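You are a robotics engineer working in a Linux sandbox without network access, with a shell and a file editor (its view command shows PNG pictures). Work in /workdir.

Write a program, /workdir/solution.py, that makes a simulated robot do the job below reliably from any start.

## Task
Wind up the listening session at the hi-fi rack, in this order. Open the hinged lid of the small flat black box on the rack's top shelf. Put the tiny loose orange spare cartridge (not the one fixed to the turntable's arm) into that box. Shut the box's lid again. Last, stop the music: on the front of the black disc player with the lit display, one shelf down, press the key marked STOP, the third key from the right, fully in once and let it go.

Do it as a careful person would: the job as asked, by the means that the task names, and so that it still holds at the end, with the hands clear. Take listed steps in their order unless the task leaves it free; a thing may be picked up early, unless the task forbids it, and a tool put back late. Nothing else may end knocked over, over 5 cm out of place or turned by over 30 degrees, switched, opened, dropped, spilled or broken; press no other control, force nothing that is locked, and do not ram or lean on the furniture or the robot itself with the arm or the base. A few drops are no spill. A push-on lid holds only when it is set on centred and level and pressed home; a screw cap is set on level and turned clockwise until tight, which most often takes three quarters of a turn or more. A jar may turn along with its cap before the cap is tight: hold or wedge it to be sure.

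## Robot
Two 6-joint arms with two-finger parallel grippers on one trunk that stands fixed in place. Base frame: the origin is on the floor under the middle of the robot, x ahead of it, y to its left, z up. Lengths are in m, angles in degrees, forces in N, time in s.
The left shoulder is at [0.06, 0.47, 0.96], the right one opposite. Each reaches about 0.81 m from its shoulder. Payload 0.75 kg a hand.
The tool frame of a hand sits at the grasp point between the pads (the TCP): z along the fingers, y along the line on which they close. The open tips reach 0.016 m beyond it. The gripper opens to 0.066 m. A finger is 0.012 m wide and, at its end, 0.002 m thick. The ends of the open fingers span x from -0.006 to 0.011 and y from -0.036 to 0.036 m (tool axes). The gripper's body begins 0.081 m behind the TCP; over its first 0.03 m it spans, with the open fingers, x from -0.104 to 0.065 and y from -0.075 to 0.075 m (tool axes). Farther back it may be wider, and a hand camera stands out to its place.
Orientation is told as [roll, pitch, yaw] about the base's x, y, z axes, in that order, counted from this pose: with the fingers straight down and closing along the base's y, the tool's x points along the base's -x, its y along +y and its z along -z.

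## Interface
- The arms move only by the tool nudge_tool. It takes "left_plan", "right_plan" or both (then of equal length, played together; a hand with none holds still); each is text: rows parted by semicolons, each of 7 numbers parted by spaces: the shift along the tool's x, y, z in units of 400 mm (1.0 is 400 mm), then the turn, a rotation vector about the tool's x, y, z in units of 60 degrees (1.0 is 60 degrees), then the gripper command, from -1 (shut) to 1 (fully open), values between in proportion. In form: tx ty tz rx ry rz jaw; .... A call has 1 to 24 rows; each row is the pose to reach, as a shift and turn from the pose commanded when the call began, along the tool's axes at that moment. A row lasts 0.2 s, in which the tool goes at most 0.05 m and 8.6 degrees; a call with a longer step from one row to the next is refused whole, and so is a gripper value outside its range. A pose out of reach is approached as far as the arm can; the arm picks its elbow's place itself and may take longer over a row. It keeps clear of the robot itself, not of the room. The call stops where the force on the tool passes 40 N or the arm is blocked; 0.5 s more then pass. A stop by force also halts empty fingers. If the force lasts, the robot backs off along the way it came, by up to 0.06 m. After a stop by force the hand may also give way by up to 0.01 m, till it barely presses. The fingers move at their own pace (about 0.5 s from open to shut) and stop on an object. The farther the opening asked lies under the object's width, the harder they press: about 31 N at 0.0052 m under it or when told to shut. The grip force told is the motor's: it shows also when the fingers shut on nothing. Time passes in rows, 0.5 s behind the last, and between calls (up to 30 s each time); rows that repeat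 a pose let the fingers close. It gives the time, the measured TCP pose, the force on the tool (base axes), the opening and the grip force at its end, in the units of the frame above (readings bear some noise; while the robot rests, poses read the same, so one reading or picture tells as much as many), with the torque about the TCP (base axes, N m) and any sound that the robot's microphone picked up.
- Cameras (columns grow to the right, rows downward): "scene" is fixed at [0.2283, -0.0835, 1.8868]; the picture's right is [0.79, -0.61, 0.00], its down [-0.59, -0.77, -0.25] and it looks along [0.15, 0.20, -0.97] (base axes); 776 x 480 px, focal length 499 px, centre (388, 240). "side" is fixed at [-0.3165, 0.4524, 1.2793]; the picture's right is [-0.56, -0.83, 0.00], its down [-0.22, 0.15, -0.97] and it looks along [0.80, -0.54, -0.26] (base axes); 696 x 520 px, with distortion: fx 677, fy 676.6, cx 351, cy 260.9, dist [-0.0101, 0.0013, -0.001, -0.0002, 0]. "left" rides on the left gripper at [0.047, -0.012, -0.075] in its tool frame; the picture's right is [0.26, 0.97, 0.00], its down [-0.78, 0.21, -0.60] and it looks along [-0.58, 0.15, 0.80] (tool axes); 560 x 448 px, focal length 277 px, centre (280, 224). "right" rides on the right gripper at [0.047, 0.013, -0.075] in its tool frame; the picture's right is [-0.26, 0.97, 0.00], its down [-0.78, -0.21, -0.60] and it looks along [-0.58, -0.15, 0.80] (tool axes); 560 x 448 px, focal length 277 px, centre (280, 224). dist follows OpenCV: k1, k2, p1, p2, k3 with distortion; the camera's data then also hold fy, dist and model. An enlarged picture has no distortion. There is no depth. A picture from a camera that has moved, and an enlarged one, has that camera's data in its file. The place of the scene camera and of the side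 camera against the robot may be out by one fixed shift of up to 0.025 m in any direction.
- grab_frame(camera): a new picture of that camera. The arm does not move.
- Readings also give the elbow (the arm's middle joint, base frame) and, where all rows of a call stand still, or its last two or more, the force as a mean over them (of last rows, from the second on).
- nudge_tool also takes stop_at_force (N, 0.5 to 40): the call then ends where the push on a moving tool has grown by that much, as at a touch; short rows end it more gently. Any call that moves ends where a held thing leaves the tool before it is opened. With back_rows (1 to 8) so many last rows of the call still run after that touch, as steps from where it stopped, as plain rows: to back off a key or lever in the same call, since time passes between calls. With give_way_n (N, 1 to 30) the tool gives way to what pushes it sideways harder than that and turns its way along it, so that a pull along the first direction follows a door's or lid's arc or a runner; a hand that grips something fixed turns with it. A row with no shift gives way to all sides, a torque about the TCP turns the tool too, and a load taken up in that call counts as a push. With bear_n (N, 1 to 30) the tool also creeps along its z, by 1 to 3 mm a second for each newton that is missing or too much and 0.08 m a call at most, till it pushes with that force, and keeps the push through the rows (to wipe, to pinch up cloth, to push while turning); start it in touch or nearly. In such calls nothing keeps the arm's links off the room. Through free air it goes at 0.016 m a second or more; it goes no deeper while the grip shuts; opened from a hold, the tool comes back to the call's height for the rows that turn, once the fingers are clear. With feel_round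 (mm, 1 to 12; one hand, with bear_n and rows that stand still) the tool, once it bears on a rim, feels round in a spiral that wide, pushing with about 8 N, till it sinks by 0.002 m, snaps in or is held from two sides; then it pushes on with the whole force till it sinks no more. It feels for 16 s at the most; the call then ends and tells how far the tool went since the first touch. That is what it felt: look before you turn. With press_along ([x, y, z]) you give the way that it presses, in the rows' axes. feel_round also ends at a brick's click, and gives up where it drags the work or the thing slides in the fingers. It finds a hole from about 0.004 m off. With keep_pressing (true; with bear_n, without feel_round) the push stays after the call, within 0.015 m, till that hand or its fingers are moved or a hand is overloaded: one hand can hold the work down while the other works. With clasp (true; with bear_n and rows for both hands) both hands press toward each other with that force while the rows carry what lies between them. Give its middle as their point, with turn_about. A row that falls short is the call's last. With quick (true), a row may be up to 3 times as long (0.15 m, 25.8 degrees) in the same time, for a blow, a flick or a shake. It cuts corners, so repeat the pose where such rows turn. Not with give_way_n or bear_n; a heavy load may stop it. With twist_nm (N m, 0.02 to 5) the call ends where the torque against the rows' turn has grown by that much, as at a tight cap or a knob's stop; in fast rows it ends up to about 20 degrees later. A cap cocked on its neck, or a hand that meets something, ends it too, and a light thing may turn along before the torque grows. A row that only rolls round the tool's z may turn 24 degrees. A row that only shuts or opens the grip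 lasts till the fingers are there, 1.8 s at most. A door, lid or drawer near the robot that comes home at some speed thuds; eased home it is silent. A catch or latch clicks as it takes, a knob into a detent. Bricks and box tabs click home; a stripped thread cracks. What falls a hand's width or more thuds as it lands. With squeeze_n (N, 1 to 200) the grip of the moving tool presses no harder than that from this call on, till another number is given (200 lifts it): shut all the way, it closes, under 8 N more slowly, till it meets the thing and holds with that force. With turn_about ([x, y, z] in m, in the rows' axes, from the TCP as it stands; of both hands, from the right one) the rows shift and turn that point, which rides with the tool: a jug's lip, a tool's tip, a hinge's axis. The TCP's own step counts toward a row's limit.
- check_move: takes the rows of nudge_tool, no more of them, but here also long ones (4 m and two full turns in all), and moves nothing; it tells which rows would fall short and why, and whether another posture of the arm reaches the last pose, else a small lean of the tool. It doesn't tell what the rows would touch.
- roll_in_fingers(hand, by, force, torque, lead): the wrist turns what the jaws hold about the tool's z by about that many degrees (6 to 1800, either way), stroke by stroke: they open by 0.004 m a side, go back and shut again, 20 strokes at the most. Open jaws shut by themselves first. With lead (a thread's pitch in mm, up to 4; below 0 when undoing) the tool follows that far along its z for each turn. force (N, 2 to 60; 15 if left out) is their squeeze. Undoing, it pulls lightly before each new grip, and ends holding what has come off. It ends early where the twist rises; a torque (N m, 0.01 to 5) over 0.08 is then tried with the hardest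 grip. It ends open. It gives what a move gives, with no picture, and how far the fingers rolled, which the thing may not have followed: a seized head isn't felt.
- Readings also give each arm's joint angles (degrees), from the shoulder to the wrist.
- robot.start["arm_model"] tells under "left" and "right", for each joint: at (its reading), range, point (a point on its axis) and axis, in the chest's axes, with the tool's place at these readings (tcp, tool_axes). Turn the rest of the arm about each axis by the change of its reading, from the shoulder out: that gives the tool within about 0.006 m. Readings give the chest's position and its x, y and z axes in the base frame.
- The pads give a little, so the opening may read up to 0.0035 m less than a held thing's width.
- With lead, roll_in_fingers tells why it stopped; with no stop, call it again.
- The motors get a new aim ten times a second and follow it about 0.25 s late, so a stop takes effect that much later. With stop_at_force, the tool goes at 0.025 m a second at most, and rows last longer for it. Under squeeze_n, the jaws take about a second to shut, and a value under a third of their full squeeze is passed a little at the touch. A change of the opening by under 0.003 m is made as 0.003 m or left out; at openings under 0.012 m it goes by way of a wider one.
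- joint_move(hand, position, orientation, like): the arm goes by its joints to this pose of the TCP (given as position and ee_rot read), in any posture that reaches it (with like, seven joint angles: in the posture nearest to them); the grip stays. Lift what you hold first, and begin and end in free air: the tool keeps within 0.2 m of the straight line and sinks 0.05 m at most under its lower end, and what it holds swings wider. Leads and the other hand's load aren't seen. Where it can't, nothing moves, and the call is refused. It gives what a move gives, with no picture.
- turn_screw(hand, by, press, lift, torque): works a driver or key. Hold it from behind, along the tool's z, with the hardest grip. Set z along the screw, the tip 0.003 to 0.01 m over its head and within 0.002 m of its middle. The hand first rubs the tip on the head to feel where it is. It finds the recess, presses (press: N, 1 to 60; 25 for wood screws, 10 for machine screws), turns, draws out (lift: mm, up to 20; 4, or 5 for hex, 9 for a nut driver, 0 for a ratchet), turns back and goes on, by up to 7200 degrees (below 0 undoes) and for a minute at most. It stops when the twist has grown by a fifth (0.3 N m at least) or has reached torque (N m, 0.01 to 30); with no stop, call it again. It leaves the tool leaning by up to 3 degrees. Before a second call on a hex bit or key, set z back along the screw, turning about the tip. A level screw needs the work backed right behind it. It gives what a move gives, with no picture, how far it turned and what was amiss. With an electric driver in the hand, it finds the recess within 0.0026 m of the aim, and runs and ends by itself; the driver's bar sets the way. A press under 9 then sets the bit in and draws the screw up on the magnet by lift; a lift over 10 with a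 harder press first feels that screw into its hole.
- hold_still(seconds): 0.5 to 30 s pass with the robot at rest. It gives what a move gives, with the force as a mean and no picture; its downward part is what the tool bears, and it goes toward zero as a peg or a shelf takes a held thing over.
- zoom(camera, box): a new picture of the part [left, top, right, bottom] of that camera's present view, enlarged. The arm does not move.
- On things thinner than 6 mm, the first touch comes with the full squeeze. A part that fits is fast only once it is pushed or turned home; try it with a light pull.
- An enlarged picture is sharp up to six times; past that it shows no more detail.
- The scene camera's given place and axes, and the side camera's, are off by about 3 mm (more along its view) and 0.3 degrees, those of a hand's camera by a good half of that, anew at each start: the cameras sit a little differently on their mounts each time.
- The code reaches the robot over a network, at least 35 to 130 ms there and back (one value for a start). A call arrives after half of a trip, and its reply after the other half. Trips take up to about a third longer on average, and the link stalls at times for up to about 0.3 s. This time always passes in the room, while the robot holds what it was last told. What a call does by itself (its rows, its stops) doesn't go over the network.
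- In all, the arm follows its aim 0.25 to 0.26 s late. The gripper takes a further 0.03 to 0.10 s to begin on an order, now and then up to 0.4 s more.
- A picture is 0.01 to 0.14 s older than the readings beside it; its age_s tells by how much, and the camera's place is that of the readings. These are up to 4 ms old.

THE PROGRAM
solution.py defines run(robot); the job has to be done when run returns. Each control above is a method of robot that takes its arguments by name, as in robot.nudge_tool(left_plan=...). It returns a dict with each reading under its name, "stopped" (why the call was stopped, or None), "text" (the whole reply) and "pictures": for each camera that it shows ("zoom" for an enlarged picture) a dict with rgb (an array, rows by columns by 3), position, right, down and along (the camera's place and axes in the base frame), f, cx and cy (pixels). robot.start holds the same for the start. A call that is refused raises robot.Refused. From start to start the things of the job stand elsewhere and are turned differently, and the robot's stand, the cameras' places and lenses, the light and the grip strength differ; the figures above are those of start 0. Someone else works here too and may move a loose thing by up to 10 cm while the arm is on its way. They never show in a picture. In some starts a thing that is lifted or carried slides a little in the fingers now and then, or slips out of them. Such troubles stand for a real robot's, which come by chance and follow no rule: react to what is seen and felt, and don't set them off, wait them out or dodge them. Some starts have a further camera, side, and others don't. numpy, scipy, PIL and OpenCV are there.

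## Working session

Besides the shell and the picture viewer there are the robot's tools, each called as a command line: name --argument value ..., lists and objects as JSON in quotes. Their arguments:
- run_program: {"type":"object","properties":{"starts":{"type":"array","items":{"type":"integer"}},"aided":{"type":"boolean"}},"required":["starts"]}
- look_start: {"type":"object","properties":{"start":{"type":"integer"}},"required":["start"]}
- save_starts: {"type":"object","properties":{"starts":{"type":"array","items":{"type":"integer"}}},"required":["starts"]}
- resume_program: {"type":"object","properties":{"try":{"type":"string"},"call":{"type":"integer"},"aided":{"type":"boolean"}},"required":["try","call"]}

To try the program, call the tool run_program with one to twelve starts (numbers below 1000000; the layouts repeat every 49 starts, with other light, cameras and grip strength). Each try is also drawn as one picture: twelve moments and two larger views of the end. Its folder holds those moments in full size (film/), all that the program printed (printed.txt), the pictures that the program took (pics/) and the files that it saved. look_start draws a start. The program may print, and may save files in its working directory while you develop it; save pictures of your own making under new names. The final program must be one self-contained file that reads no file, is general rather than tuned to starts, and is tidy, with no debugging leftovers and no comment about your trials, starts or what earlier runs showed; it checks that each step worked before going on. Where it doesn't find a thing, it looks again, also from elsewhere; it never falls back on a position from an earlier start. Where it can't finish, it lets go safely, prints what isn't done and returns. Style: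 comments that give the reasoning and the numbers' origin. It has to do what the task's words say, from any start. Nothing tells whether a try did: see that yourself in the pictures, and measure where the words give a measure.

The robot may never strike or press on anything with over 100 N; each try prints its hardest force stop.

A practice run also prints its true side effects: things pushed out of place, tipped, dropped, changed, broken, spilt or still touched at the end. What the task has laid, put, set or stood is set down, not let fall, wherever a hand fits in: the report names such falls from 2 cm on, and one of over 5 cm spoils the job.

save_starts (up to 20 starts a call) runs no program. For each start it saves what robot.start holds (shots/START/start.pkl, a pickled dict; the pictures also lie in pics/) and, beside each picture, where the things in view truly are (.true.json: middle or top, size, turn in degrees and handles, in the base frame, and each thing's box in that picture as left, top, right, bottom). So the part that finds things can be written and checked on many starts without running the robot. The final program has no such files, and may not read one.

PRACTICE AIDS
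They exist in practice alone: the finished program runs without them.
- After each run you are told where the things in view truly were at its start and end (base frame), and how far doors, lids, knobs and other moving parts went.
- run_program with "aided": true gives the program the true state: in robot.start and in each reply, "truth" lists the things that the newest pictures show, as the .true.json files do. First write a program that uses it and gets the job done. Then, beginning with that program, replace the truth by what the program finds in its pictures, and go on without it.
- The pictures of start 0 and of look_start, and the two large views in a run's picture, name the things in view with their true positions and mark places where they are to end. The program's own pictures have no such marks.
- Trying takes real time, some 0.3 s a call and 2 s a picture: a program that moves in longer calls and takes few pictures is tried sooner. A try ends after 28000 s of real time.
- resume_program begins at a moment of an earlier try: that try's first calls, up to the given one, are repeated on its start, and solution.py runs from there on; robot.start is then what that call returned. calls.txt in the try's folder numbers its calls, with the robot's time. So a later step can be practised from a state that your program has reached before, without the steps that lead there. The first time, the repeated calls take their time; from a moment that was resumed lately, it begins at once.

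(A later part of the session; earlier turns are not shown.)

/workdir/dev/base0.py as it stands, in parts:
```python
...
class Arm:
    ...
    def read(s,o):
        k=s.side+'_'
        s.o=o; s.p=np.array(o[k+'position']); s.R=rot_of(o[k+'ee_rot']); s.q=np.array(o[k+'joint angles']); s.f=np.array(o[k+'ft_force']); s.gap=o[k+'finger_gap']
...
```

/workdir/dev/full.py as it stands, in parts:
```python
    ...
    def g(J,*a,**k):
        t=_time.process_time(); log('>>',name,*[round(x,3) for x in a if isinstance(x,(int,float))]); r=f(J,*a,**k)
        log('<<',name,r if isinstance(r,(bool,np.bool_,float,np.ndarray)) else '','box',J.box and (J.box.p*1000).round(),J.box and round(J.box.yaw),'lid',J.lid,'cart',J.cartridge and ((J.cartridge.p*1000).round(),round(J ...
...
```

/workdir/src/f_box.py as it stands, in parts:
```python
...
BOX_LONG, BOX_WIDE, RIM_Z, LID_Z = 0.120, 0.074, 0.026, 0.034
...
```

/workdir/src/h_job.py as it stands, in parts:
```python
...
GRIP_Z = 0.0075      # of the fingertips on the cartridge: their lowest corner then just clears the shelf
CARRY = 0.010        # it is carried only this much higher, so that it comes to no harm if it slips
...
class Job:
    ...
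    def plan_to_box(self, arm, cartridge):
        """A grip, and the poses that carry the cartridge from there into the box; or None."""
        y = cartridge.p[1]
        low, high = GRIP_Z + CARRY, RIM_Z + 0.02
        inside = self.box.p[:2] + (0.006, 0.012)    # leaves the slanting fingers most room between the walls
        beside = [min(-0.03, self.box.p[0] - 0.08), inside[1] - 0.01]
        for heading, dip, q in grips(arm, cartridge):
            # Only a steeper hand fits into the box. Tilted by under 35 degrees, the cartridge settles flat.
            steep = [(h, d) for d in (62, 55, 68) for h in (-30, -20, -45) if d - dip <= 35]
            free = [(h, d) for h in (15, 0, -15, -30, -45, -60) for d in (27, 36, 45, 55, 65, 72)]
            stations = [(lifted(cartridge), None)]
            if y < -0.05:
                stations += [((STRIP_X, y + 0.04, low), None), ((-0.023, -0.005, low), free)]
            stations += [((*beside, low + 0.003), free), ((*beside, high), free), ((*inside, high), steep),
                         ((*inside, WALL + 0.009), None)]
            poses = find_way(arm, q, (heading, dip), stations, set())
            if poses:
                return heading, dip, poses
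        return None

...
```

```bash
cd /workdir; ./sm.sh 076; grep -n "STOP stopped\|leant" runs/076_start76/trace.txt | cut -c1-260; for s in 103 116 119; do echo $s; grep -n "leant\|STOP stopped\|reach" runs/076_start$s/trace.txt | cut -c1-300; done
```

```text
== 076_start103 [-0.5 -2.  -5. ] Done.
seek_box h(61,71,7) h(13,85,-15) h(49,85,-32) h(11,74,-72) h(60,63,-90) crack 120/3.4 get_under+ raise(62,67,90) pick+ carry lower(62,67,27) press(63,65,0) h(63,65,-89) h(6,73,-43) h(52,74,-5) h(70,67,9) !thread(lean 4) !thread(lean 13) press_key+
== 076_start114 [ 5.  -0.5 -1.5] Done.
seek_box h(2,51,0) h(43,85,-23) h(-3,79,-62) h(52,68,-93) crack 120/3.3 get_under+ raise(56,67,90) pick- pick- pick+ carry lower(58,67,25) press(60,66,0) h(60,66,-89) h(-2,73,-40) h(44,76,-2) h(0,52,-2) press_key+
== 076_start116 [-1.   2.5 -0.5] Done.
seek_box h(2,51,0) h(47,86,-19) h(4,87,-45) h(53,74,-91) crack 119/3.3 get_under- get_under+ raise(61,67,90) pick+ carry lower(61,67,27) press(63,63,0) h(63,63,-90) h(2,77,-45) h(48,76,-7) h(4,48,2) !thread(lean 25) press_key+
== 076_start119 [-1.5  2.5 -4. ] Done.
seek_box h(2,51,0) h(47,85,-23) h(4,80,-58) h(57,66,-87) crack 119/3.4 get_under+ raise(54,67,90) plan_relay pick+ carry pick+ carry lower(54,67,26) press(55,65,0) h(55,65,-90) h(2,77,-48) h(50,73,-6) h(5,48,3) !thread(lean 16) !thread(lean 18) press_key+
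== 076_start74 [ 1.   1.5 -0.5] Done.
seek_box h(2,51,0) h(44,86,-24) h(-3,82,-58) h(49,67,-89) crack 119/3.2 get_under+ raise(49,67,90) pick+ carry lower(50,67,25) press(52,65,0) h(52,65,-90) h(-1,76,-46) h(41,76,-14) h(3,51,-3) press_key+
== 076_start75 [ 7.  4. -2.] Done.
seek_box seek_box h(84,51,0) h(0,89,-31) h(49,83,-61) h(56,66,-100) h(54,66,-85) crack 118/3.7 get_under+ raise(48,67,90) pick+ carry lower(48,67,26) press(49,65,0) h(49,65,-90) h(5,72,-38) h(52,72,1) h(91,45,2) press_key+
== 076_start76 [-11.5  -4.    1. ] Done.
seek_box h(4,63,-169) h(40,75,-134) h(-4,73,-93) h(50,61,-92) crack 120/2.9 get_under+ raise(51,67,90) pick+ carry pick+ carry !sweep_li !sweep_li !sweep_li !sweep_li !sweep_li !sweep_li !sweep_li !sweep_li lower(115,63,30) !press_li press(115,63,23) !tour !tour press(117,63,0) h(117,63,-90) h(-4,79,-130) h(44,84,-152) h(2,69,-164) press_key+
== 076_start77 [ 6.   1.  -1.5] Done.
seek_box h(-8,57,-1) h(48,85,-27) h(5,76,-75) h(55,64,-92) crack 120/5.5 get_under+ raise(58,67,90) pick+ carry lower(60,67,27) press(62,65,0) h(62,65,-90) h(1,76,-44) h(45,80,-14) h(-6,57,0) press_key+
== 076_start78 [ 0. -2. -3.] Done.
seek_box h(2,51,0) h(42,89,-23) h(1,83,-60) h(51,69,-92) crack 118/2.9 get_under+ raise(57,67,90) plan_relay pick+ carry pick- pick- pick+ carry lower(57,67,26) press(59,65,0) h(59,65,-90) h(2,75,-41) h(43,79,-11) h(6,47,3) press_key+
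== 076_start98 [-1.5  2.5 -4. ] Done.
seek_box h(-2,73,0) h(45,89,-16) h(3,85,-44) h(51,69,-99) h(54,63,-90) crack 119/3.2 get_under+ raise(55,67,90) plan_relay pick+ carry pick+ carry lower(54,67,27) press(56,65,0) h(56,65,-89) h(2,75,-45) h(48,73,-7) h(1,70,1) press_key+
122:sweep_lid:1200   l n4  t220 tip 138 19 150 h-57 d51 g31 f 23 -6 8 | box 130 69 13 y-93 t0 lid 90.0 | c 129 79 13 y-113 t0 STOP stopped in row 4 (left hand): the force on the tool passed its limit a stops so far: 1, the hardest at 40 N
123:sweep_lid:1200   l n3  t222 tip 136 15 150 h-57 d51 g31 f -6 1 -5 | box 130 69 13 y-93 t0 lid 90.0 | c 129 79 13 y-113 t0 STOP stopped in row 3 (left hand): the force on the tool passed its limit a stops so far: 2, the hardest at 40 N
125:sweep_lid:1202   l n17 t226 tip 135 13 150 h-57 d50 g31 f -12 3 -6 | box 130 69 13 y-93 t0 lid 90.0 | c 129 79 13 y-113 t0 STOP stopped in row 3 (left hand): the force on the tool passed its limit a stops so far: 3, the hardest at 40 N
126:sweep_lid:1202   l n17 t228 tip 136 15 146 h-56 d50 g31 f 21 -6 9 | box 130 69 13 y-93 t0 lid 88.9 | c 129 79 13 y-113 t0 STOP stopped in row 5 (left hand): the force on the tool passed its limit a stops so far: 4, the hardest at 40 N
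128:sweep_lid:1200   l n4  t231 tip 135 25 161 h-56 d52 g6 f -23 6 -11 | box 131 71 19 y-101 t7 lid 88.1 | c 137 100 16 y-122 t7 STOP stopped in row 4 (left hand): the force on the tool passed its limit a stops so far: 5, the hardest at 40 N
129:sweep_lid:1200   l n3  t233 tip 135 22 159 h-56 d51 g6 f -8 2 -4 | box 133 71 18 y-102 t6 lid 89.1 | c 140 102 16 y-123 t6 STOP stopped in row 3 (left hand): the force on the tool passed its limit a stops so far: 6, the hardest at 40 N
130:sweep_lid:1200   l n2  t235 tip 134 20 157 h-56 d51 g6 f -24 7 -12 | box 133 72 17 y-102 t5 lid 89.0 | c 140 103 15 y-124 t5 STOP stopped in row 2 (left hand): the force on the tool passed its limit a stops so far: 7, the hardest at 40 N
131:sweep_lid:1202   l n26 t243 tip 138 106 97 h-75 d25 g0 f 8 0 1 | box 115 63 13 y-90 t0 lid 30.5 | c 116 82 14 y-85 t90 STOP stopped in row 2 (left hand): the held thing left the tool; the comman stops so far: 7, the hardest at 40 N
136:press_lid:1212   l n14 t251 tip 134 90 84 h-46 d66 g19 f -20 4 -10 | box 115 63 13 y-90 t0 lid 23.7 | c 116 82 14 y-169 t90 STOP stopped in row 4 (left hand): the force on the tool passed its limit a stops so far: 8, the hardest at 40 N
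140:tour:970         l n13 t254 tip 128 88 111 h-44 d67 g65 f 27 -7 9 | box 115 63 13 y-90 t0 lid 23.7 | c 116 82 14 y-169 t90 STOP stopped in row 3 (left hand): the force on the tool passed its limit a stops so far: 9, the hardest at 40 N
141:tour:970         l n13 t256 tip 126 88 110 h-43 d67 g65 f 30 -7 9 | box 115 63 13 y-90 t0 lid 23.7 | c 116 82 14 y-169 t90 STOP stopped in row 3 (left hand): the force on the tool passed its limit a stops so far: 10, the hardest at 40 N
103
168:thread:1371      r n6  t339 tip -96 -241 -148 h-179 d81 g0 f 4 12 -3 | box 70 67 13 y9 t0 lid -0.0 | c 56 75 13 y-10 t0 the right wrist leant on something, up to 4 N
169:thread:1371      r n7  t341 tip -69 -241 -159 h-27 d89 g0 f 1 3 5 | box 70 67 13 y9 t0 lid -0.0 | c 56 75 13 y-10 t0 the right wrist leant on something, up to 13 N
116
168:thread:1371      r n7  t335 tip -83 -235 -149 h173 d85 g0 f 1 2 0 | box 4 48 13 y2 t0 lid -0.0 | c -9 55 13 y-17 t0 STOP out of reach 
170:thread:1371      r n5  t338 tip -56 -237 -166 h3 d84 g0 f 2 2 5 | box 4 48 13 y2 t0 lid -0.0 | c -9 55 13 y-17 t0 the right wrist leant on something, up to 25 N
119
179:thread:1371      r n7  t371 tip -88 -239 -148 h-179 d83 g0 f 2 4 0 | box 5 48 13 y3 t0 lid -0.0 | c -8 54 13 y-106 t0 STOP out of reach 
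180:thread:1371      r n6  t373 tip -76 -236 -151 h175 d87 g0 f 0 2 7 | box 5 48 13 y3 t0 lid -0.0 | c -8 54 13 y-106 t0 the right wrist leant on something, up to 16 N
181:thread:1371      r n5  t374 tip -52 -238 -167 h2 d83 g0 f 2 2 6 | box 5 48 13 y3 t0 lid -0.0 | c -8 54 13 y-106 t0 the right wrist leant on something, up to 18 N
```

```bash
cd /workdir && cat dev/trace.py dev/dbg.py; cat tr.sh
```

```text
import sys as _sys, time as _time
_LOG=open('trace.txt','w'); LAST={}; MOVES=[]
def log(*a): print(*a,file=_LOG,flush=True)
def true_state(A):
    o=A.reply; b=tr(o,'stylus box'); l=tr(o,'stylus box lid'); c=tr(o,'spare cartridge'); O=LAST.get('origin'); s=''
    if O is None: return s
    mm=lambda v:' '.join('%d'%x for x in np.round((np.array(v)-O)*1000))
    if b: s+='box %s y%d t%d'%(mm(b['centre']),wrap(b['yaw']+90),b['tilt'])
    if l: s+=' lid %.1f'%l['now']
    k=tr(o,'disc player stop key')
    if k and k['now']>1e-4: s+=' KEY %.1f'%(k['now']*1000)
    if c: s+=' | c %s y%d t%d'%(mm(c['centre']),c['yaw'],c['tilt'])
    return s
def _who():
    f=_sys._getframe(2)
    while f and not isinstance(f.f_locals.get('self'),Job) and f.f_code.co_name not in('run','probe'): f=f.f_back
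    return '%s:%d'%(f.f_code.co_name[:12],f.f_lineno) if f else '?'
_send=Arm.send
def _tsend(A,rows,**k):
    j0=A.joints; c0=A.commanded; r=_send(A,rows,**k); P=A.pose; z=P.R[:,2]
    aims=[]; q=j0
    for row in [c0]+rows:
        q2=A.kin.solve(row,q); q=q if q2 is None else q2; aims.append(q)
    MOVES.append((A.side,_who(),j0,np.array(aims),A.joints,r))
    log('%-16s %s n%-2d t%.0f tip %s h%d d%d g%d f %s | %s%s'%(_who(),A.side[0],len(rows),A.reply['clock'],' '.join('%d'%v for v in np.round(P@[0.002,0,TIP_Z]*1000)),np.degrees(np.arctan2(z[1],z[0])),np.degrees(np.arcsin(-z[2])),A.gap*1000,' '.join('%d'%v for v in A.reply[A.side+'_ft_force']),true_state(A),' STOP '+r[:70] if r else ''),' '.join(l for l in A.reply['text'].split('\n') if l and not l.startswith(('left_','right_','chest','clock','stopped','left joints','right joints')))[:160])
    return r
Arm.send=_tsend
_look=Arm.look
def _tlook(A):
    o=A.robot.grab_frame(camera=A.side); A.views.append(View(o['pictures'][A.side],A)); o=dict(o,side=A.side,joints=A.joints,gap=A.gap,who=_who(),offset=A.offset,origin=A.origin); A.views[-1].o=o; SHOTS.append(o)
    return A.views[-1]
Arm.look=_tlook
_cal=calibrate
def calibrate(A,reach):
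    r=_cal(A,reach); log('CAL',A.side,len(A.views),np.degrees(A.offset).round(2),None if LAST.get('origin') is None else ((A.origin-LAST['origin'])*1000).round(1),r); return r
def begin(robot):
    SHOTS.append(dict(robot.start)); LAST['origin']=true_origin(robot.start)
    if LAST['origin'] is None and robot.start.get('truth'): LAST['origin']=true_origin(robot.grab_frame(camera='right'))
    SHOTS[0]['origin']=LAST['origin']
def side_shot(robot,X,r=0.1,cam='side'):
    if cam not in robot.start['pictures']: return
    v=View(robot.start['pictures'][cam]); X=np.array(X)+LAST['origin']; u,w=v.pixels(X); k=v.f*r/np.linalg.norm(X-v.camera.p); H,W=v.rgb.shape[:2]
    b=[max(0,int(u-k*1.3)),max(0,int(w-k)),min(W,int(u+k*1.3)),min(H,int(w+k))]
    if b[2]-b[0]>20 and b[3]-b[1]>20: robot.zoom(camera=cam,box=b)
def dump(): pickle.dump(SHOTS,open('shots.pkl','wb')); pickle.dump(MOVES,open('moves.pkl','wb'))
def tbox(A):
    b=tr(A.reply,'stylus box'); return Pose(yawed(b['yaw']+90),np.r_[b['centre'][:2],SHELF_Z]-LAST['origin'])

import pickle
np.set_printoptions(precision=4,suppress=True,linewidth=160)
SHOTS=[]
def tr(o,name):
    for t in o.get('truth',[]):
        if t['name']==name: return t
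def state(o):
    b=tr(o,'stylus box'); l=tr(o,'stylus box lid')
    return 'box %s yaw %s tilt %s lid %s'%(b and b['centre'],b and b['yaw'],b and b['tilt'],l and l['now'])
def true_origin(o):
    for n,r in (('brass weight',(0.515,0.136)),('disc player stop key',(0.498,-0.158)),('black turntable start key',(0.515,-0.211))):
        if tr(o,n): return np.r_[np.array(tr(o,n)['centre'][:2])-r+[0.478,0.194],SHELF_Z]
def dump(): pickle.dump(SHOTS,open('shots.pkl','wb'))
#!/bin/bash
# tr.sh run [from regex] [to regex] [keep cartridge]
sed -E 's/(left|right) joints allow.*//; s/  +/ /g; s/ cart (None|\(array.*\)) cpu/ cpu/' /workdir/runs/$1/trace.txt | awk -v a="${2:-.}" -v b="${3:-ZZZZ}" '$0~a{p=1} p{print} p&&$0~b{exit}' | grep -v '^>>' | if [ -z "$4" ]; then sed -E 's/ \| c [-0-9 ]*y[-0-9]* t[0-9]+//'; else cat; fi | sed -E 's/^([a-z_]{1,9})[a-z_]*:/\1:/' | cut -c1-200
```

```bash
cd /workdir && ./tr.sh 076_start76 "raise_lid" "put_box_back" 1 | sed -n 1,110p
```

```text
raise_lid:1122 l n4 t134 tip 57 124 27 h-89 d35 g29 f 4 9 -5 | box 51 61 13 y-90 t0 lid 10.2 | c -21 -274 7 y-90 t0 
raise_lid:1123 l n3 t136 tip 57 126 34 h-88 d35 g44 f -2 9 -7 | box 52 62 13 y-90 t0 lid 16.6 | c -21 -274 7 y-90 t0 
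raise_lid:1125 l n6 t137 tip 55 118 52 h-90 d34 g45 f -2 0 -9 | box 51 63 13 y-90 t0 lid 27.1 | c -21 -274 7 y-90 t0 
raise_lid:1126 l n9 t140 tip 54 67 67 h-90 d33 g45 f 0 2 -8 | box 51 65 13 y-90 t0 lid 53.1 | c -21 -274 7 y-90 t0 
raise_lid:1127 l n13 t143 tip 55 14 66 h-89 d35 g19 f -23 8 0 | box 51 67 13 y-90 t0 lid 90.0 | c -21 -274 7 y-90 t0 
raise_lid:1129 l n7 t145 tip 54 105 100 h-90 d29 g20 f 1 0 -7 | box 51 67 13 y-90 t0 lid 90.0 | c -21 -274 7 y-90 t0 
<< raise_lid box [54. 68. 0.] -90 lid 90 cpu 0.1
tour:970 l n18 t149 tip -46 80 157 h-19 d62 g65 f 17 -7 6 | box 51 67 13 y-90 t0 lid 90.0 | c -21 -274 7 y-90 t0 
<< look_into_box box [53. 67. -0.] -91 lid 89.0 cpu 3.0
<< open_lid box [53. 67. -0.] -91 lid 89.0 cpu 6.0
plan_move:1270 r n2 t153 tip -272 -677 303 h5 d80 g65 f 1 0 1 | box 51 67 13 y-90 t0 lid 90.0 | c -21 -274 7 y-90 t0 
<< plan_move box [53. 67. -0.] -91 lid 89.0 cpu 0.2
pick:1316 l n26 t160 tip -41 -273 42 h-3 d36 g65 f -12 30 0 | box 51 67 13 y-90 t0 lid 90.0 | c -21 -274 7 y-90 t0 
pick:1323 l n4 t162 tip -34 -273 10 h-3 d27 g50 f 9 -21 0 | box 51 67 13 y-90 t0 lid 90.0 | c -21 -274 7 y-90 t0 
pick:1325 l n6 t164 tip -25 -275 13 h-3 d26 g50 f -15 31 2 | box 51 67 13 y-90 t0 lid 90.0 | c -21 -274 7 y-90 t0 
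pick:1326 l n3 t165 tip -24 -275 13 h-3 d26 g14 f -12 27 3 | box 51 67 13 y-90 t0 lid 90.0 | c -19 -277 8 y-95 t0 
<< pick True box [53. 67. -0.] -91 lid 89.0 cpu 0.3
carry:1336 l n44 t175 tip 56 81 50 h-20 d62 g14 f -19 6 -2 | box 98 70 13 y-95 t0 lid 90.0 | c 55 79 37 y-111 t35 
carry:1339 l n7 t177 tip 62 81 21 h-18 d60 g14 f 4 0 11 | box 119 68 13 y-93 t0 lid 90.0 | c 68 77 22 y-109 t31 
let_go:1343 l n3 t178 tip 60 81 12 h-19 d61 g29 f 2 -2 5 | box 119 68 13 y-93 t0 lid 90.0 | c 66 79 7 y-77 t0 
let_go:1345 l n7 t181 tip 50 85 47 h-18 d62 g29 f -1 0 -10 | box 119 68 13 y-93 t0 lid 90.0 | c 66 79 7 y-77 t0 
<< carry box [53. 67. -0.] -91 lid 89.0 cpu 0.1
tour:970 l n14 t184 tip -48 81 158 h-19 d62 g65 f -13 8 -8 | box 119 68 13 y-93 t0 lid 90.0 | c 66 79 7 y-77 t0 
<< look_into_box box [121. 70. -0.] -93 lid 92.0 cpu 2.9
plan_move:1270 r n2 t188 tip -273 -677 303 h5 d80 g65 f 0 0 1 | box 119 68 13 y-93 t0 lid 90.0 | c 66 79 7 y-77 t0 
<< plan_move box [121. 70. -0.] -93 lid 92.0 cpu 0.3
pick:1316 l n11 t191 tip 49 82 43 h-9 d44 g65 f 0 -2 5 | box 119 68 13 y-93 t0 lid 90.0 | c 66 79 7 y-77 t0 
pick:1323 l n4 t193 tip 56 82 25 h-8 d45 g49 f -13 6 3 | box 119 68 13 y-93 t0 lid 90.0 | c 66 79 7 y-77 t0 
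pick:1325 l n6 t195 tip 65 80 8 h-9 d44 g49 f -12 6 5 | box 119 68 13 y-93 t0 lid 90.0 | c 66 79 7 y-77 t0 
pick:1326 l n3 t196 tip 66 79 7 h-9 d45 g14 f -13 5 3 | box 134 70 13 y-95 t0 lid 90.0 | c 69 76 8 y-103 t1 
<< pick True box [121. 70. -0.] -93 lid 92.0 cpu 0.3
carry:1336 l n28 t203 tip 127 83 47 h-20 d54 g14 f -21 7 -2 | box 134 70 13 y-95 t0 lid 90.0 | c 130 80 45 y-113 t9 
carry:1339 l n7 t205 tip 130 84 19 h-19 d54 g14 f 6 -1 8 | box 134 70 13 y-95 t0 lid 90.0 | c 133 80 17 y-113 t9 
let_go:1343 l n3 t207 tip 130 83 19 h-19 d54 g29 f 4 -2 1 | box 132 68 13 y-93 t0 lid 90.0 | c 131 79 13 y-113 t0 
let_go:1345 l n7 t209 tip 117 88 48 h-19 d54 g29 f 21 -7 -2 | box 130 69 13 y-93 t0 lid 90.0 | c 129 79 13 y-113 t0 
<< carry box [121. 70. -0.] -93 lid 92.0 cpu 0.1
tour:970 l n10 t212 tip 22 81 155 h-19 d62 g65 f 2 0 -8 | box 130 69 13 y-93 t0 lid 90.0 | c 129 79 13 y-113 t0 
<< look_into_box box [132. 69. -0.] -93 lid 90.0 cpu 2.9
<< stow_cartridge box [132. 69. -0.] -93 lid 90.0 cpu 7.4
sweep_lid:1199 l n14 t218 tip 135 26 172 h-56 d50 g31 f -33 7 -11 | box 130 69 13 y-93 t0 lid 90.0 | c 129 79 13 y-113 t0 
sweep_lid:1200 l n4 t220 tip 138 19 150 h-57 d51 g31 f 23 -6 8 | box 130 69 13 y-93 t0 lid 90.0 | c 129 79 13 y-113 t0 STOP stopped in row 4 (left hand): the force on the tool passed its limit a stops
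sweep_lid:1200 l n3 t222 tip 136 15 150 h-57 d51 g31 f -6 1 -5 | box 130 69 13 y-93 t0 lid 90.0 | c 129 79 13 y-113 t0 STOP stopped in row 3 (left hand): the force on the tool passed its limit a stops
sweep_lid:1200 l n2 t224 tip 135 13 153 h-57 d51 g31 f 5 -1 -5 | box 130 69 13 y-93 t0 lid 90.0 | c 129 79 13 y-113 t0 stops so far: 2, the hardest at 40 N
sweep_lid:1202 l n17 t226 tip 135 13 150 h-57 d50 g31 f -12 3 -6 | box 130 69 13 y-93 t0 lid 90.0 | c 129 79 13 y-113 t0 STOP stopped in row 3 (left hand): the force on the tool passed its limit a sto
sweep_lid:1202 l n17 t228 tip 136 15 146 h-56 d50 g31 f 21 -6 9 | box 130 69 13 y-93 t0 lid 88.9 | c 129 79 13 y-113 t0 STOP stopped in row 5 (left hand): the force on the tool passed its limit a stop
sweep_lid:1199 l n4 t229 tip 132 28 176 h-56 d51 g6 f -32 9 -14 | box 126 67 27 y-100 t16 lid 95.8 | c 129 86 22 y-121 t16 stops so far: 4, the hardest at 40 N
sweep_lid:1200 l n4 t231 tip 135 25 161 h-56 d52 g6 f -23 6 -11 | box 131 71 19 y-101 t7 lid 88.1 | c 137 100 16 y-122 t7 STOP stopped in row 4 (left hand): the force on the tool passed its limit a st
sweep_lid:1200 l n3 t233 tip 135 22 159 h-56 d51 g6 f -8 2 -4 | box 133 71 18 y-102 t6 lid 89.1 | c 140 102 16 y-123 t6 STOP stopped in row 3 (left hand): the force on the tool passed its limit a stop
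sweep_lid:1200 l n2 t235 tip 134 20 157 h-56 d51 g6 f -24 7 -12 | box 133 72 17 y-102 t5 lid 89.0 | c 140 103 15 y-124 t5 STOP stopped in row 2 (left hand): the force on the tool passed its limit a st
sweep_lid:1202 l n26 t243 tip 138 106 97 h-75 d25 g0 f 8 0 1 | box 115 63 13 y-90 t0 lid 30.5 | c 116 82 14 y-85 t90 STOP stopped in row 2 (left hand): the held thing left the tool; the comman stops s
lower_lid:1182 l n7 t245 tip 128 150 125 h-75 d25 g0 f 2 0 -7 | box 115 63 13 y-90 t0 lid 30.5 | c 116 82 14 y-173 t90 stops so far: 7, the hardest at 40 N
<< lower_lid box [132. 69. -0.] -93 lid 28 cpu 0.3
press_lid:1209 l n15 t249 tip 135 91 111 h-44 d64 g19 f 9 0 8 | box 115 63 13 y-90 t0 lid 30.5 | c 116 82 14 y-173 t90 stops so far: 7, the hardest at 40 N
press_lid:1212 l n14 t251 tip 134 90 84 h-46 d66 g19 f -20 4 -10 | box 115 63 13 y-90 t0 lid 23.7 | c 116 82 14 y-169 t90 STOP stopped in row 4 (left hand): the force on the tool passed its limit a st
press_lid:1217 l n3 t252 tip 133 91 116 h-45 d66 g19 f -34 9 -12 | box 115 63 13 y-90 t0 lid 23.7 | c 116 82 14 y-169 t90 stops so far: 8, the hardest at 40 N
<< press_lid box [132. 69. -0.] -93 lid 0 cpu 0.1
tour:970 l n13 t254 tip 128 88 111 h-44 d67 g65 f 27 -7 9 | box 115 63 13 y-90 t0 lid 23.7 | c 116 82 14 y-169 t90 STOP stopped in row 3 (left hand): the force on the tool passed its limit a stops so 
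tour:970 l n13 t256 tip 126 88 110 h-43 d67 g65 f 30 -7 9 | box 115 63 13 y-90 t0 lid 23.7 | c 116 82 14 y-169 t90 STOP stopped in row 3 (left hand): the force on the tool passed its limit a stops so 
tour:970 l n11 t259 tip 33 80 154 h-20 d62 g65 f 20 -9 6 | box 115 63 13 y-90 t0 lid 23.7 | c 116 82 14 y-169 t90 stops so far: 10, the hardest at 40 N
<< look_into_box box [122. 63. -0.] -90 lid 24 cpu 2.2
press_lid:1209 l n14 t265 tip 124 91 105 h-59 d64 g19 f -34 6 -10 | box 115 63 13 y-90 t0 lid 23.7 | c 116 82 14 y-169 t90 stops so far: 10, the hardest at 40 N
press_lid:1212 l n13 t268 tip 127 90 40 h-59 d64 g19 f 25 -4 14 | box 116 62 13 y-90 t0 lid 1.8 | c 117 81 14 y-120 t90 stops so far: 10, the hardest at 40 N
press_lid:1212 l n2 t269 tip 127 90 40 h-58 d63 g19 f 4 0 9 | box 117 62 13 y-90 t0 lid 1.7 | c 117 81 14 y-112 t90 stops so far: 10, the hardest at 40 N
press_lid:1212 l n2 t270 tip 127 90 39 h-58 d63 g19 f 21 -3 18 | box 117 62 13 y-90 t0 lid 1.6 | c 118 81 14 y-119 t90 stops so far: 10, the hardest at 40 N
press_lid:1212 l n2 t271 tip 128 91 37 h-58 d63 g19 f 17 -2 17 | box 117 62 13 y-90 t0 lid 0.2 | c 118 81 14 y-96 t90 heard: click stops so far: 10, the hardest at 40 N
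press_lid:1217 l n4 t272 tip 127 92 67 h-58 d63 g19 f -11 1 -9 | box 117 63 13 y-90 t0 lid -0.0 | c 117 81 14 y-164 t90 stops so far: 10, the hardest at 40 N
<< press_lid box [122. 63. -0.] -90 lid 0 cpu 0.2
tour:970 l n15 t276 tip 23 81 155 h-19 d62 g65 f 20 -7 7 | box 117 63 13 y-90 t0 lid -0.0 | c 117 81 14 y-164 t90 stops so far: 10, the hardest at 40 N
<< look_into_box box [119. 63. 0.] -90 lid 0 cpu 1.9
```

View /workdir/runs/076_start76/film.png

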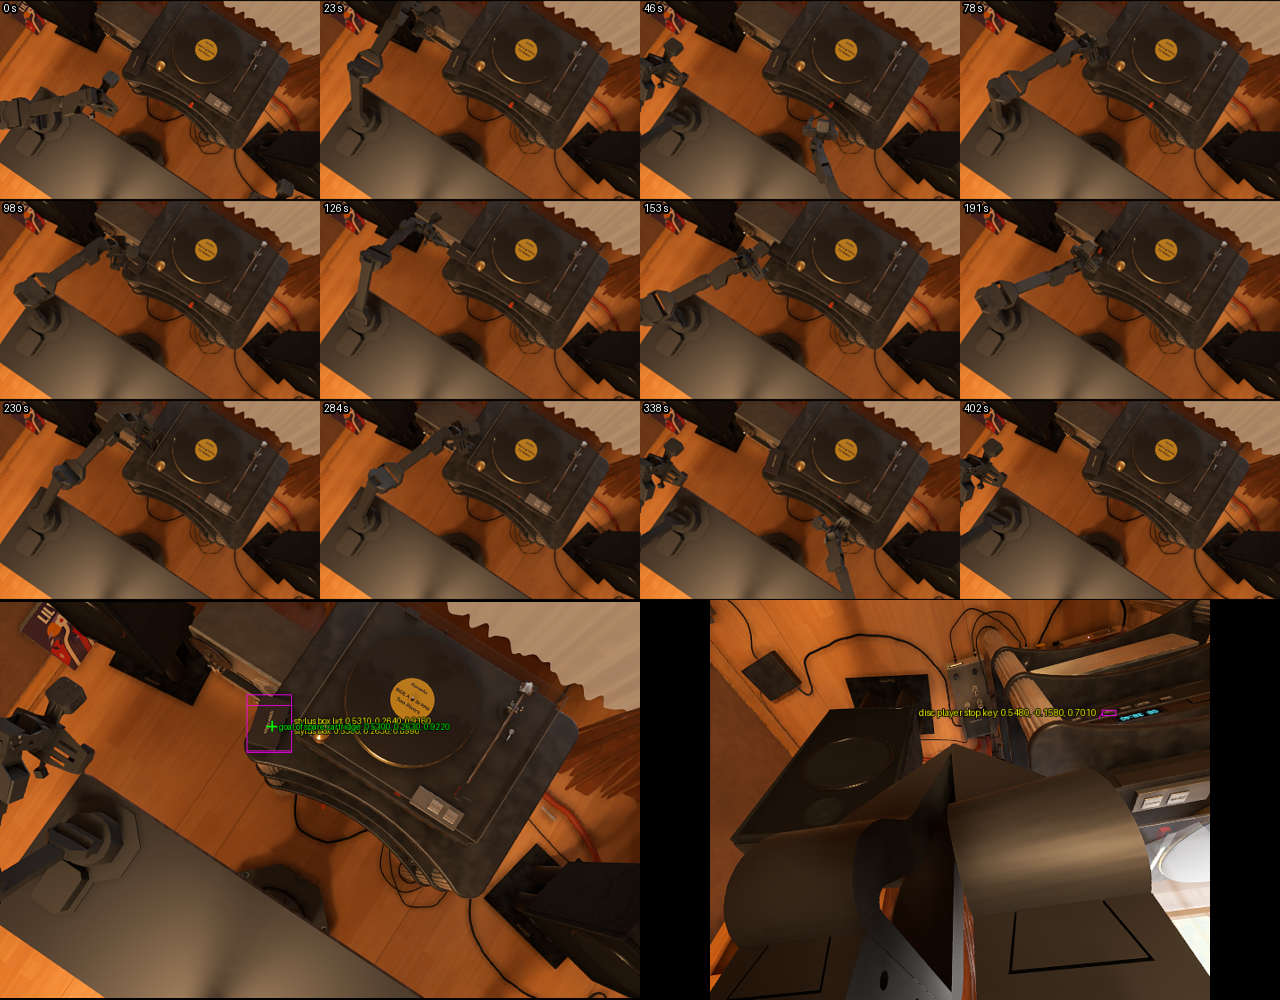

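```bash
cd /workdir && cat > dev/st_carry.py <<'PY'
import glob,re,sys
for d in sorted(glob.glob('runs/0[5-9]*_start*')+glob.glob('runs/04[5-9]*_start*')):
    try: L=open(d+'/trace.txt').read().split('\n')
    except: continue
    def P(l):
        t=re.search(r' ([lr]) n\d+ +t\d+ tip (-?\d+) (-?\d+) (-?\d+) h(-?\d+) d(-?\d+) g(\d+) f (-?\d+) (-?\d+)',l); b=re.search(r'box (-?\d+) (-?\d+)',l); c=re.search(r'\| c (-?\d+) (-?\d+) (-?\d+) y(-?\d+) t(\d+)',l)
        return t and b and c and (t.group(1),[int(x) for x in t.groups()[1:]],[int(x) for x in b.groups()],[int(x) for x in c.groups()])
    for i,l in enumerate(L):
        if l.startswith('>> carry'):
            j=i
            while not L[j].startswith('pick:'): j-=1
            a,b=P(L[j]),P(L[i+1]); 
            k=i
            while k<len(L)-1 and not L[k].startswith('<< carry'): k+=1
            e=P(L[k-1])
            if a and b and e and b[1][1]>30:
                print(d[5:],a[0],'grip z',a[1][2],'dip',a[1][4],'f',a[1][6:],'c-tip',[a[3][n]-a[1][n] for n in range(3)],'| over: tip z',b[1][2],'c z',b[3][2],'tilt',b[3][4],'| box moved',e[2][0]-a[2][0],e[2][1]-a[2][1])
PY
python3 dev/st_carry.py | tail -70
```

```text
049_start16 l grip z 8 dip 44 f [-5, 7] c-tip [0, 1, 0] | over: tip z 42 c z 39 tilt 11 | box moved 0 0
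049_start22 l grip z 8 dip 44 f [-11, 16] c-tip [3, -1, 0] | over: tip z 44 c z 44 tilt 11 | box moved 0 0
049_start4 l grip z 9 dip 27 f [-6, 18] c-tip [-1, 2, -1] | over: tip z 45 c z 44 tilt 28 | box moved -1 1
049_start5 l grip z 8 dip 44 f [-2, 6] c-tip [3, 0, 0] | over: tip z 42 c z 43 tilt 11 | box moved 0 0
049_start8 l grip z 10 dip 35 f [-8, 15] c-tip [1, 1, -2] | over: tip z 45 c z 45 tilt 18 | box moved 0 0
050_start11 l grip z 9 dip 35 f [4, -13] c-tip [4, 0, -1] | over: tip z 42 c z 42 tilt 19 | box moved 0 0
050_start12 l grip z 11 dip 35 f [-10, 26] c-tip [5, -1, -3] | over: tip z 43 c z 43 tilt 19 | box moved 1 0
050_start17 l grip z 4 dip 45 f [-1, 2] c-tip [0, 0, 4] | over: tip z 42 c z 42 tilt 11 | box moved 0 0
050_start19 l grip z 8 dip 19 f [-4, 16] c-tip [2, -3, 0] | over: tip z 42 c z 37 tilt 33 | box moved 1 0
050_start20 l grip z 8 dip 44 f [-2, 3] c-tip [2, 1, 0] | over: tip z 42 c z 42 tilt 11 | box moved 0 0
050_start23 l grip z 9 dip 35 f [-3, 8] c-tip [3, -1, -1] | over: tip z 42 c z 41 tilt 20 | box moved 0 0
056_start14 l grip z 8 dip 44 f [-11, 25] c-tip [0, -1, 0] | over: tip z 42 c z 43 tilt 11 | box moved 0 0
056_start15 l grip z 7 dip 45 f [-5, 6] c-tip [-6, -2, 1] | over: tip z 44 c z 45 tilt 10 | box moved 0 0
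056_start25 l grip z 8 dip 35 f [-6, 14] c-tip [-8, 3, 0] | over: tip z 44 c z 45 tilt 19 | box moved 0 0
056_start26 l grip z 8 dip 44 f [0, -4] c-tip [-6, 1, 0] | over: tip z 44 c z 45 tilt 24 | box moved 0 0
056_start27 l grip z 7 dip 26 f [-8, 20] c-tip [8, -1, 1] | over: tip z 46 c z 39 tilt 40 | box moved 3 0
056_start28 l grip z 10 dip 26 f [-6, 13] c-tip [7, -1, -2] | over: tip z 47 c z 40 tilt 28 | box moved 1 0
056_start29 l grip z 8 dip 44 f [-5, 8] c-tip [0, 0, 0] | over: tip z 43 c z 42 tilt 11 | box moved -1 0
056_start7 l grip z 20 dip 26 f [-1, 6] c-tip [2, -2, -12] | over: tip z 52 c z 39 tilt 28 | box moved 1 0
057_start27 l grip z 8 dip 36 f [0, -4] c-tip [4, -2, 0] | over: tip z 44 c z 42 tilt 18 | box moved 1 0
057_start50 l grip z 8 dip 44 f [-2, 3] c-tip [-1, -2, 0] | over: tip z 48 c z 48 tilt 10 | box moved 0 0
057_start51 l grip z 7 dip 35 f [-5, 26] c-tip [6, -2, 1] | over: tip z 44 c z 43 tilt 19 | box moved -1 0
057_start54 l grip z 8 dip 44 f [0, -5] c-tip [1, 0, 0] | over: tip z 41 c z 42 tilt 12 | box moved 1 0
057_start55 l grip z 8 dip 35 f [-3, 6] c-tip [-7, 1, 0] | over: tip z 45 c z 47 tilt 19 | box moved 0 0
057_start57 l grip z 19 dip 26 f [-10, 24] c-tip [1, 0, -11] | over: tip z 52 c z 44 tilt 33 | box moved 3 0
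057_start67 l grip z 8 dip 19 f [-4, 9] c-tip [-3, 0, 0] | over: tip z 43 c z 43 tilt 36 | box moved 0 0
057_start69 l grip z 9 dip 44 f [-2, 0] c-tip [3, 1, -1] | over: tip z 41 c z 39 tilt 14 | box moved 2 0
060_start49 l grip z 7 dip 44 f [-11, 23] c-tip [-1, -1, 1] | over: tip z 46 c z 47 tilt 10 | box moved -2 1
060_start52 l grip z 11 dip 44 f [-9, 22] c-tip [-2, 1, -3] | over: tip z 43 c z 41 tilt 10 | box moved 1 0
060_start53 l grip z 7 dip 45 f [-8, 17] c-tip [4, 2, 1] | over: tip z 43 c z 41 tilt 11 | box moved 1 0
060_start55 l grip z 8 dip 44 f [6, -10] c-tip [-6, 0, -1] | over: tip z 43 c z 45 tilt 10 | box moved 0 0
060_start56 l grip z 8 dip 36 f [-7, 31] c-tip [0, 0, 0] | over: tip z 42 c z 40 tilt 19 | box moved 0 0
060_start58 l grip z 9 dip 35 f [1, -9] c-tip [3, -1, -1] | over: tip z 40 c z 40 tilt 19 | box moved 0 0
060_start68 l grip z 9 dip 44 f [-3, 6] c-tip [-2, 0, -1] | over: tip z 43 c z 40 tilt 11 | box moved 0 0
060_start69 l grip z 9 dip 44 f [-2, 0] c-tip [0, 2, -1] | over: tip z 42 c z 43 tilt 11 | box moved -1 0
060_start70 l grip z 11 dip 19 f [-4, 12] c-tip [4, -3, -3] | over: tip z 46 c z 42 tilt 37 | box moved 1 0
060_start73 l grip z 9 dip 35 f [-6, 19] c-tip [-2, 1, -1] | over: tip z 44 c z 41 tilt 19 | box moved 1 0
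070_start59 l grip z 8 dip 45 f [-12, 26] c-tip [1, -1, 0] | over: tip z 43 c z 40 tilt 11 | box moved 0 0
070_start60 l grip z 9 dip 35 f [-7, 14] c-tip [-4, 1, -1] | over: tip z 43 c z 45 tilt 20 | box moved 0 0
070_start61 l grip z 11 dip 26 f [3, -11] c-tip [-3, 2, -3] | over: tip z 44 c z 43 tilt 29 | box moved 0 0
070_start62 l grip z 8 dip 44 f [-4, 8] c-tip [-4, -1, 0] | over: tip z 42 c z 44 tilt 11 | box moved 0 0
070_start63 l grip z 7 dip 44 f [-5, 9] c-tip [1, 0, 1] | over: tip z 43 c z 43 tilt 12 | box moved 0 0
070_start64 l grip z 8 dip 44 f [-5, 5] c-tip [2, -1, 0] | over: tip z 45 c z 43 tilt 11 | box moved 0 0
070_start65 l grip z 8 dip 44 f [-6, 7] c-tip [-4, 0, 0] | over: tip z 42 c z 39 tilt 11 | box moved -1 1
070_start66 l grip z 5 dip 45 f [-5, 11] c-tip [3, 1, 3] | over: tip z 41 c z 40 tilt 11 | box moved 0 0
070_start71 l grip z 8 dip 44 f [-6, 9] c-tip [5, 0, 0] | over: tip z 44 c z 44 tilt 11 | box moved 0 0
070_start72 l grip z 10 dip 36 f [-9, 28] c-tip [3, -1, -2] | over: tip z 44 c z 41 tilt 19 | box moved 0 0
076_start103 l grip z 8 dip 44 f [-1, 3] c-tip [3, 0, 0] | over: tip z 41 c z 42 tilt 11 | box moved 0 0
076_start114 l grip z 11 dip 44 f [0, -1] c-tip [0, -1, -3] | over: tip z 44 c z 39 tilt 11 | box moved 2 0
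076_start116 l grip z 8 dip 27 f [-4, 13] c-tip [0, -1, 0] | over: tip z 44 c z 44 tilt 28 | box moved 0 0
076_start119 l grip z 7 dip 45 f [-3, 15] c-tip [0, 0, 1] | over: tip z 42 c z 44 tilt 11 | box moved 0 0
076_start74 l grip z 10 dip 26 f [-6, 16] c-tip [4, -5, -2] | over: tip z 45 c z 39 tilt 27 | box moved 1 0
076_start75 l grip z 8 dip 44 f [-2, 7] c-tip [0, 1, 0] | over: tip z 44 c z 47 tilt 18 | box moved 0 0
076_start76 l grip z 13 dip 26 f [-12, 27] c-tip [5, -2, -5] | over: tip z 50 c z 37 tilt 35 | box moved 68 1
076_start76 l grip z 7 dip 45 f [-13, 5] c-tip [3, -3, 1] | over: tip z 47 c z 45 tilt 9 | box moved -4 -1
076_start77 l grip z 17 dip 26 f [-6, 13] c-tip [-4, 1, -9] | over: tip z 48 c z 42 tilt 27 | box moved 2 0
076_start78 l grip z 8 dip 36 f [-9, 15] c-tip [1, -1, 0] | over: tip z 45 c z 44 tilt 19 | box moved 0 0
076_start98 l grip z 8 dip 44 f [-1, 3] c-tip [-1, 0, 0] | over: tip z 46 c z 46 tilt 10 | box moved -1 0
```

```bash
cd /workdir && python3 - <<'PY'
p='src/h_job.py'; s=open(p).read()
a='''        low, high = GRIP_Z + CARRY, RIM_Z + 0.02
'''
b='''        low, high = GRIP_Z + CARRY, RIM_Z + 0.027    # held by its top and tilted, it hangs 24 mm under the tips
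'''
assert s.count(a)==1
open(p,'w').write(s.replace(a,b))
PY
for s in 116 119 103; do echo == $s; ./tr.sh 076_start$s ">> press_stop" "seek_key" | sed -E 's/\| box[^h]*lid -?0.0//' ; grep -n "" runs/076_start$s/calls.txt | sed -n '140,160p' | cut -c1-80 | head -3; done; cat dev/resume.py dev/r.py; cat dev/p73.py
```

```text
== 116
press_sto:1353 l n18 t298 tip -77 339 295 h10 d82 g58 f 1 -1 -8  
press_sto:1355 r n25 t311 tip -84 -243 88 h-1 d73 g0 f 0 -4 1  
thread:1371 r n5 t313 tip -89 -239 78 h1 d72 g0 f 0 0 6  
thread:1371 r n6 t314 tip -88 -238 55 h2 d73 g0 f 0 1 6  
thread:1371 r n6 t316 tip -89 -238 30 h1 d73 g0 f 0 1 6  
thread:1371 r n6 t318 tip -89 -239 5 h0 d72 g0 f 0 0 5  
thread:1371 r n5 t320 tip -89 -238 -18 h0 d72 g0 f 1 0 6  
thread:1371 r n5 t321 tip -89 -238 -42 h0 d72 g0 f 0 1 6  
thread:1371 r n6 t323 tip -89 -237 -66 h0 d72 g0 f 0 2 6  
thread:1371 r n6 t325 tip -89 -236 -90 h0 d72 g0 f 0 2 5  
thread:1371 r n7 t327 tip -101 -235 -112 h2 d79 g0 f -4 -9 4  
thread:1371 r n4 t328 tip -116 -236 -129 h16 d88 g0 f -4 -8 4  
thread:1371 r n6 t330 tip -131 -235 -138 h176 d80 g0 f -4 -11 4  
thread:1371 r n4 t331 tip -126 -235 -139 h178 d74 g0 f -6 -11 4  
thread:1371 r n6 t333 tip -95 -235 -144 h177 d81 g0 f 3 4 -3  
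thread:1371 r n7 t335 tip -83 -235 -149 h173 d85 g0 f 1 2 0  STOP out of reach 
thread:1371 r n7 t337 tip -77 -236 -151 h174 d87 g0 f -1 -1 6  
thread:1371 r n5 t338 tip -56 -237 -166 h3 d84 g0 f 2 2 5  the right wrist leant on something, up to 25 N
thread:1371 r n5 t340 tip -33 -237 -178 h1 d73 g0 f 2 3 5  
thread:1371 r n4 t341 tip -14 -236 -185 h0 d63 g0 f 0 0 3  
thread:1371 r n4 t343 tip -1 -236 -184 h0 d55 g0 f 2 2 4  
thread:1380 r n16 t346 tip -2 -350 -188 h0 d55 g0 f 2 8 -12  
140:140 310.4 s nudge_tool
141:141 311.2 s nudge_tool
142:142 312.8 s nudge_tool
== 119
press_sto:1353 l n18 t331 tip -78 338 295 h6 d82 g57 f 2 -1 -7  
press_sto:1355 r n34 t347 tip -86 -241 89 h0 d73 g0 f 0 -2 1  
thread:1371 r n5 t349 tip -87 -240 76 h0 d72 g0 f 1 1 6  
thread:1371 r n6 t351 tip -88 -240 53 h0 d72 g0 f 0 2 6  
thread:1371 r n6 t352 tip -88 -238 28 h0 d72 g0 f 1 1 6  
thread:1371 r n6 t354 tip -88 -240 5 h0 d72 g0 f 0 1 6  
thread:1371 r n5 t356 tip -88 -239 -19 h0 d72 g0 f 0 1 6  
thread:1371 r n5 t357 tip -88 -238 -45 h1 d72 g0 f 0 2 6  
thread:1371 r n6 t359 tip -88 -239 -68 h0 d72 g0 f 1 3 6  
thread:1371 r n6 t361 tip -87 -238 -92 h0 d72 g0 f 1 2 6  
thread:1371 r n5 t363 tip -96 -237 -113 h2 d77 g0 f -4 -8 6  
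thread:1371 r n4 t364 tip -112 -238 -130 h1 d87 g0 f -5 -12 4  
thread:1371 r n6 t366 tip -130 -238 -139 h178 d80 g0 f -6 -12 4  
thread:1371 r n4 t367 tip -124 -239 -140 h179 d74 g0 f -7 -12 3  
thread:1371 r n6 t369 tip -96 -239 -147 h179 d81 g0 f 5 8 -5  
thread:1371 r n7 t371 tip -88 -239 -148 h-179 d83 g0 f 2 4 0  STOP out of reach 
thread:1371 r n6 t373 tip -76 -236 -151 h175 d87 g0 f 0 2 7  the right wrist leant on something, up to 16 N
thread:1371 r n5 t374 tip -52 -238 -167 h2 d83 g0 f 2 2 6  the right wrist leant on something, up to 18 N
thread:1371 r n4 t376 tip -31 -240 -178 h0 d74 g0 f 2 2 4  
thread:1371 r n4 t377 tip -12 -240 -185 h0 d64 g0 f 2 1 4  
thread:1371 r n4 t379 tip 1 -238 -184 h0 d55 g0 f 3 2 4  
thread:1380 r n16 t382 tip -1 -354 -188 h0 d54 g0 f 1 8 -11  
140:140 317.6 s grab_frame
141:141 319.3 s nudge_tool
142:142 320.5 s nudge_tool
== 103
press_sto:1353 l n17 t302 tip -77 234 294 h-11 d82 g57 f 2 -1 -8  
press_sto:1355 r n29 t317 tip -87 -238 92 h1 d72 g0 f -3 -18 -4  
thread:1371 r n5 t319 tip -87 -241 76 h0 d72 g0 f 1 2 5  
thread:1371 r n6 t320 tip -87 -241 52 h0 d72 g0 f 1 2 6  
thread:1371 r n6 t322 tip -88 -242 27 h0 d73 g0 f 0 0 4  
thread:1371 r n6 t324 tip -87 -242 3 h0 d73 g0 f 0 1 6  
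thread:1371 r n5 t326 tip -86 -241 -20 h-1 d72 g0 f 1 2 6  
thread:1371 r n5 t327 tip -87 -241 -44 h-1 d72 g0 f 1 2 5  
thread:1371 r n6 t329 tip -87 -241 -69 h0 d72 g0 f 0 2 5  
thread:1371 r n6 t331 tip -87 -241 -92 h0 d73 g0 f 0 2 5  
thread:1371 r n6 t333 tip -94 -239 -114 h0 d77 g0 f -4 -15 2  
thread:1371 r n4 t334 tip -110 -241 -132 h-9 d87 g0 f -6 -15 2  
thread:1371 r n6 t336 tip -126 -240 -140 h-176 d80 g0 f -7 -15 3  
thread:1371 r n4 t337 tip -125 -241 -141 h-179 d74 g0 f -7 -16 3  
thread:1371 r n6 t339 tip -96 -241 -148 h-179 d81 g0 f 4 12 -3  the right wrist leant on something, up to 4 N
thread:1371 r n7 t341 tip -69 -241 -159 h-27 d89 g0 f 1 3 5  the right wrist leant on something, up to 13 N
thread:1371 r n4 t342 tip -50 -242 -174 h0 d81 g0 f 1 3 5  
thread:1371 r n4 t344 tip -25 -243 -183 h-1 d71 g0 f 2 4 3  
thread:1371 r n4 t345 tip -8 -241 -190 h0 d61 g0 f 0 -2 5  
thread:1371 r n4 t347 tip -2 -242 -186 h-1 d55 g0 f 0 0 3  
thread:1380 r n16 t351 tip -1 -359 -191 h-1 d55 g0 f 3 10 -10  
140:140 302.0 s nudge_tool
141:141 315.2 s nudge_tool
142:142 317.0 s nudge_tool

def resumed(robot,run,shot=-1):
    """A Job that goes on from a resumed moment, with the calibration of that run."""
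    S=pickle.load(open(f'/workdir/runs/{run}/shots.pkl','rb')); SHOTS.append(S[0]); LAST['origin']=S[0]['origin']
    now=dict(robot.start); robot.start['arm_model']=S[0]['arm_model']
    for k in('chest position','chest axes'): robot.start[k]=S[0][k]
    cmd=Arm.command; Arm.command=lambda A,p: (setattr(A,'goal',A.kin.solve(p,np.radians([0,-10,80,0,90,0]))))
    J=Job(robot); Arm.command=cmd
    for A in (J.left,J.right):
        O=[o for o in S[1:] if o['side']==A.side and np.any(o['offset'])]
        if O: o=O[min(shot,len(O)-1)]; A.offset,A.origin=o['offset'],o['origin']
        A.jaw=A.gap
        A.command(A.kin.pose(A.joints+A.sag(A.joints))); log('resync',A.side,np.degrees(A.joints).round(1),true_state(A))
    return J
RUN='070_start65'
import re
def check(A,poses,jaw=-1):
    back=A.commanded.inv()
    nums=[[*(back@p.p)/0.4,*np.degrees(turn_vector(back.R@p.R))/60,jaw] for p in poses]
    return A.robot.check_move(right_plan='; '.join(' '.join('%.5f'%v for v in r) for r in nums))
def tdist(P):
    return min((cuboid_distance(P@part,(-1,-0.6,0.772),(0.178,0.6,0.836)).min(),i) for i,part in enumerate(HAND_PARTS+[SHUT_FINGERS]))
def limit(A,R,z):
    rails=np.array([0,0,-0.095]); x0=0.30
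    for step in (0.004,0.0005):
        xs=x0-step*np.arange(23 if step>.001 else 12)
        o=check(A,[with_point_at([0.31,-0.095,1.05],R,rails)]+[with_point_at([x,-0.095,z],R,rails) for x in xs])
        m=re.search(r'row (\d+):',o['text'])
        if not m: return None
        x=xs[int(m.group(1))-2]; x0=x+0.005
    return '%.1f(%.1f)'%((x-0.178)*1000,1000*tdist(with_point_at([x,-0.095,z],R,rails))[0])
def run(robot):
    J=resumed(robot,'060_start70'); A=J.right
    for z in (0.80,0.845):
        print(z,*['%d:%s'%(r,limit(A,aim(0,90,-90+r),z)) for r in range(-60,61,10)])
    print('z',*['%d:%s'%(z*1000,limit(A,aim(0,90,-90),z)) for z in (.835,.84,.845,.85,.855,.86,.865)])
```

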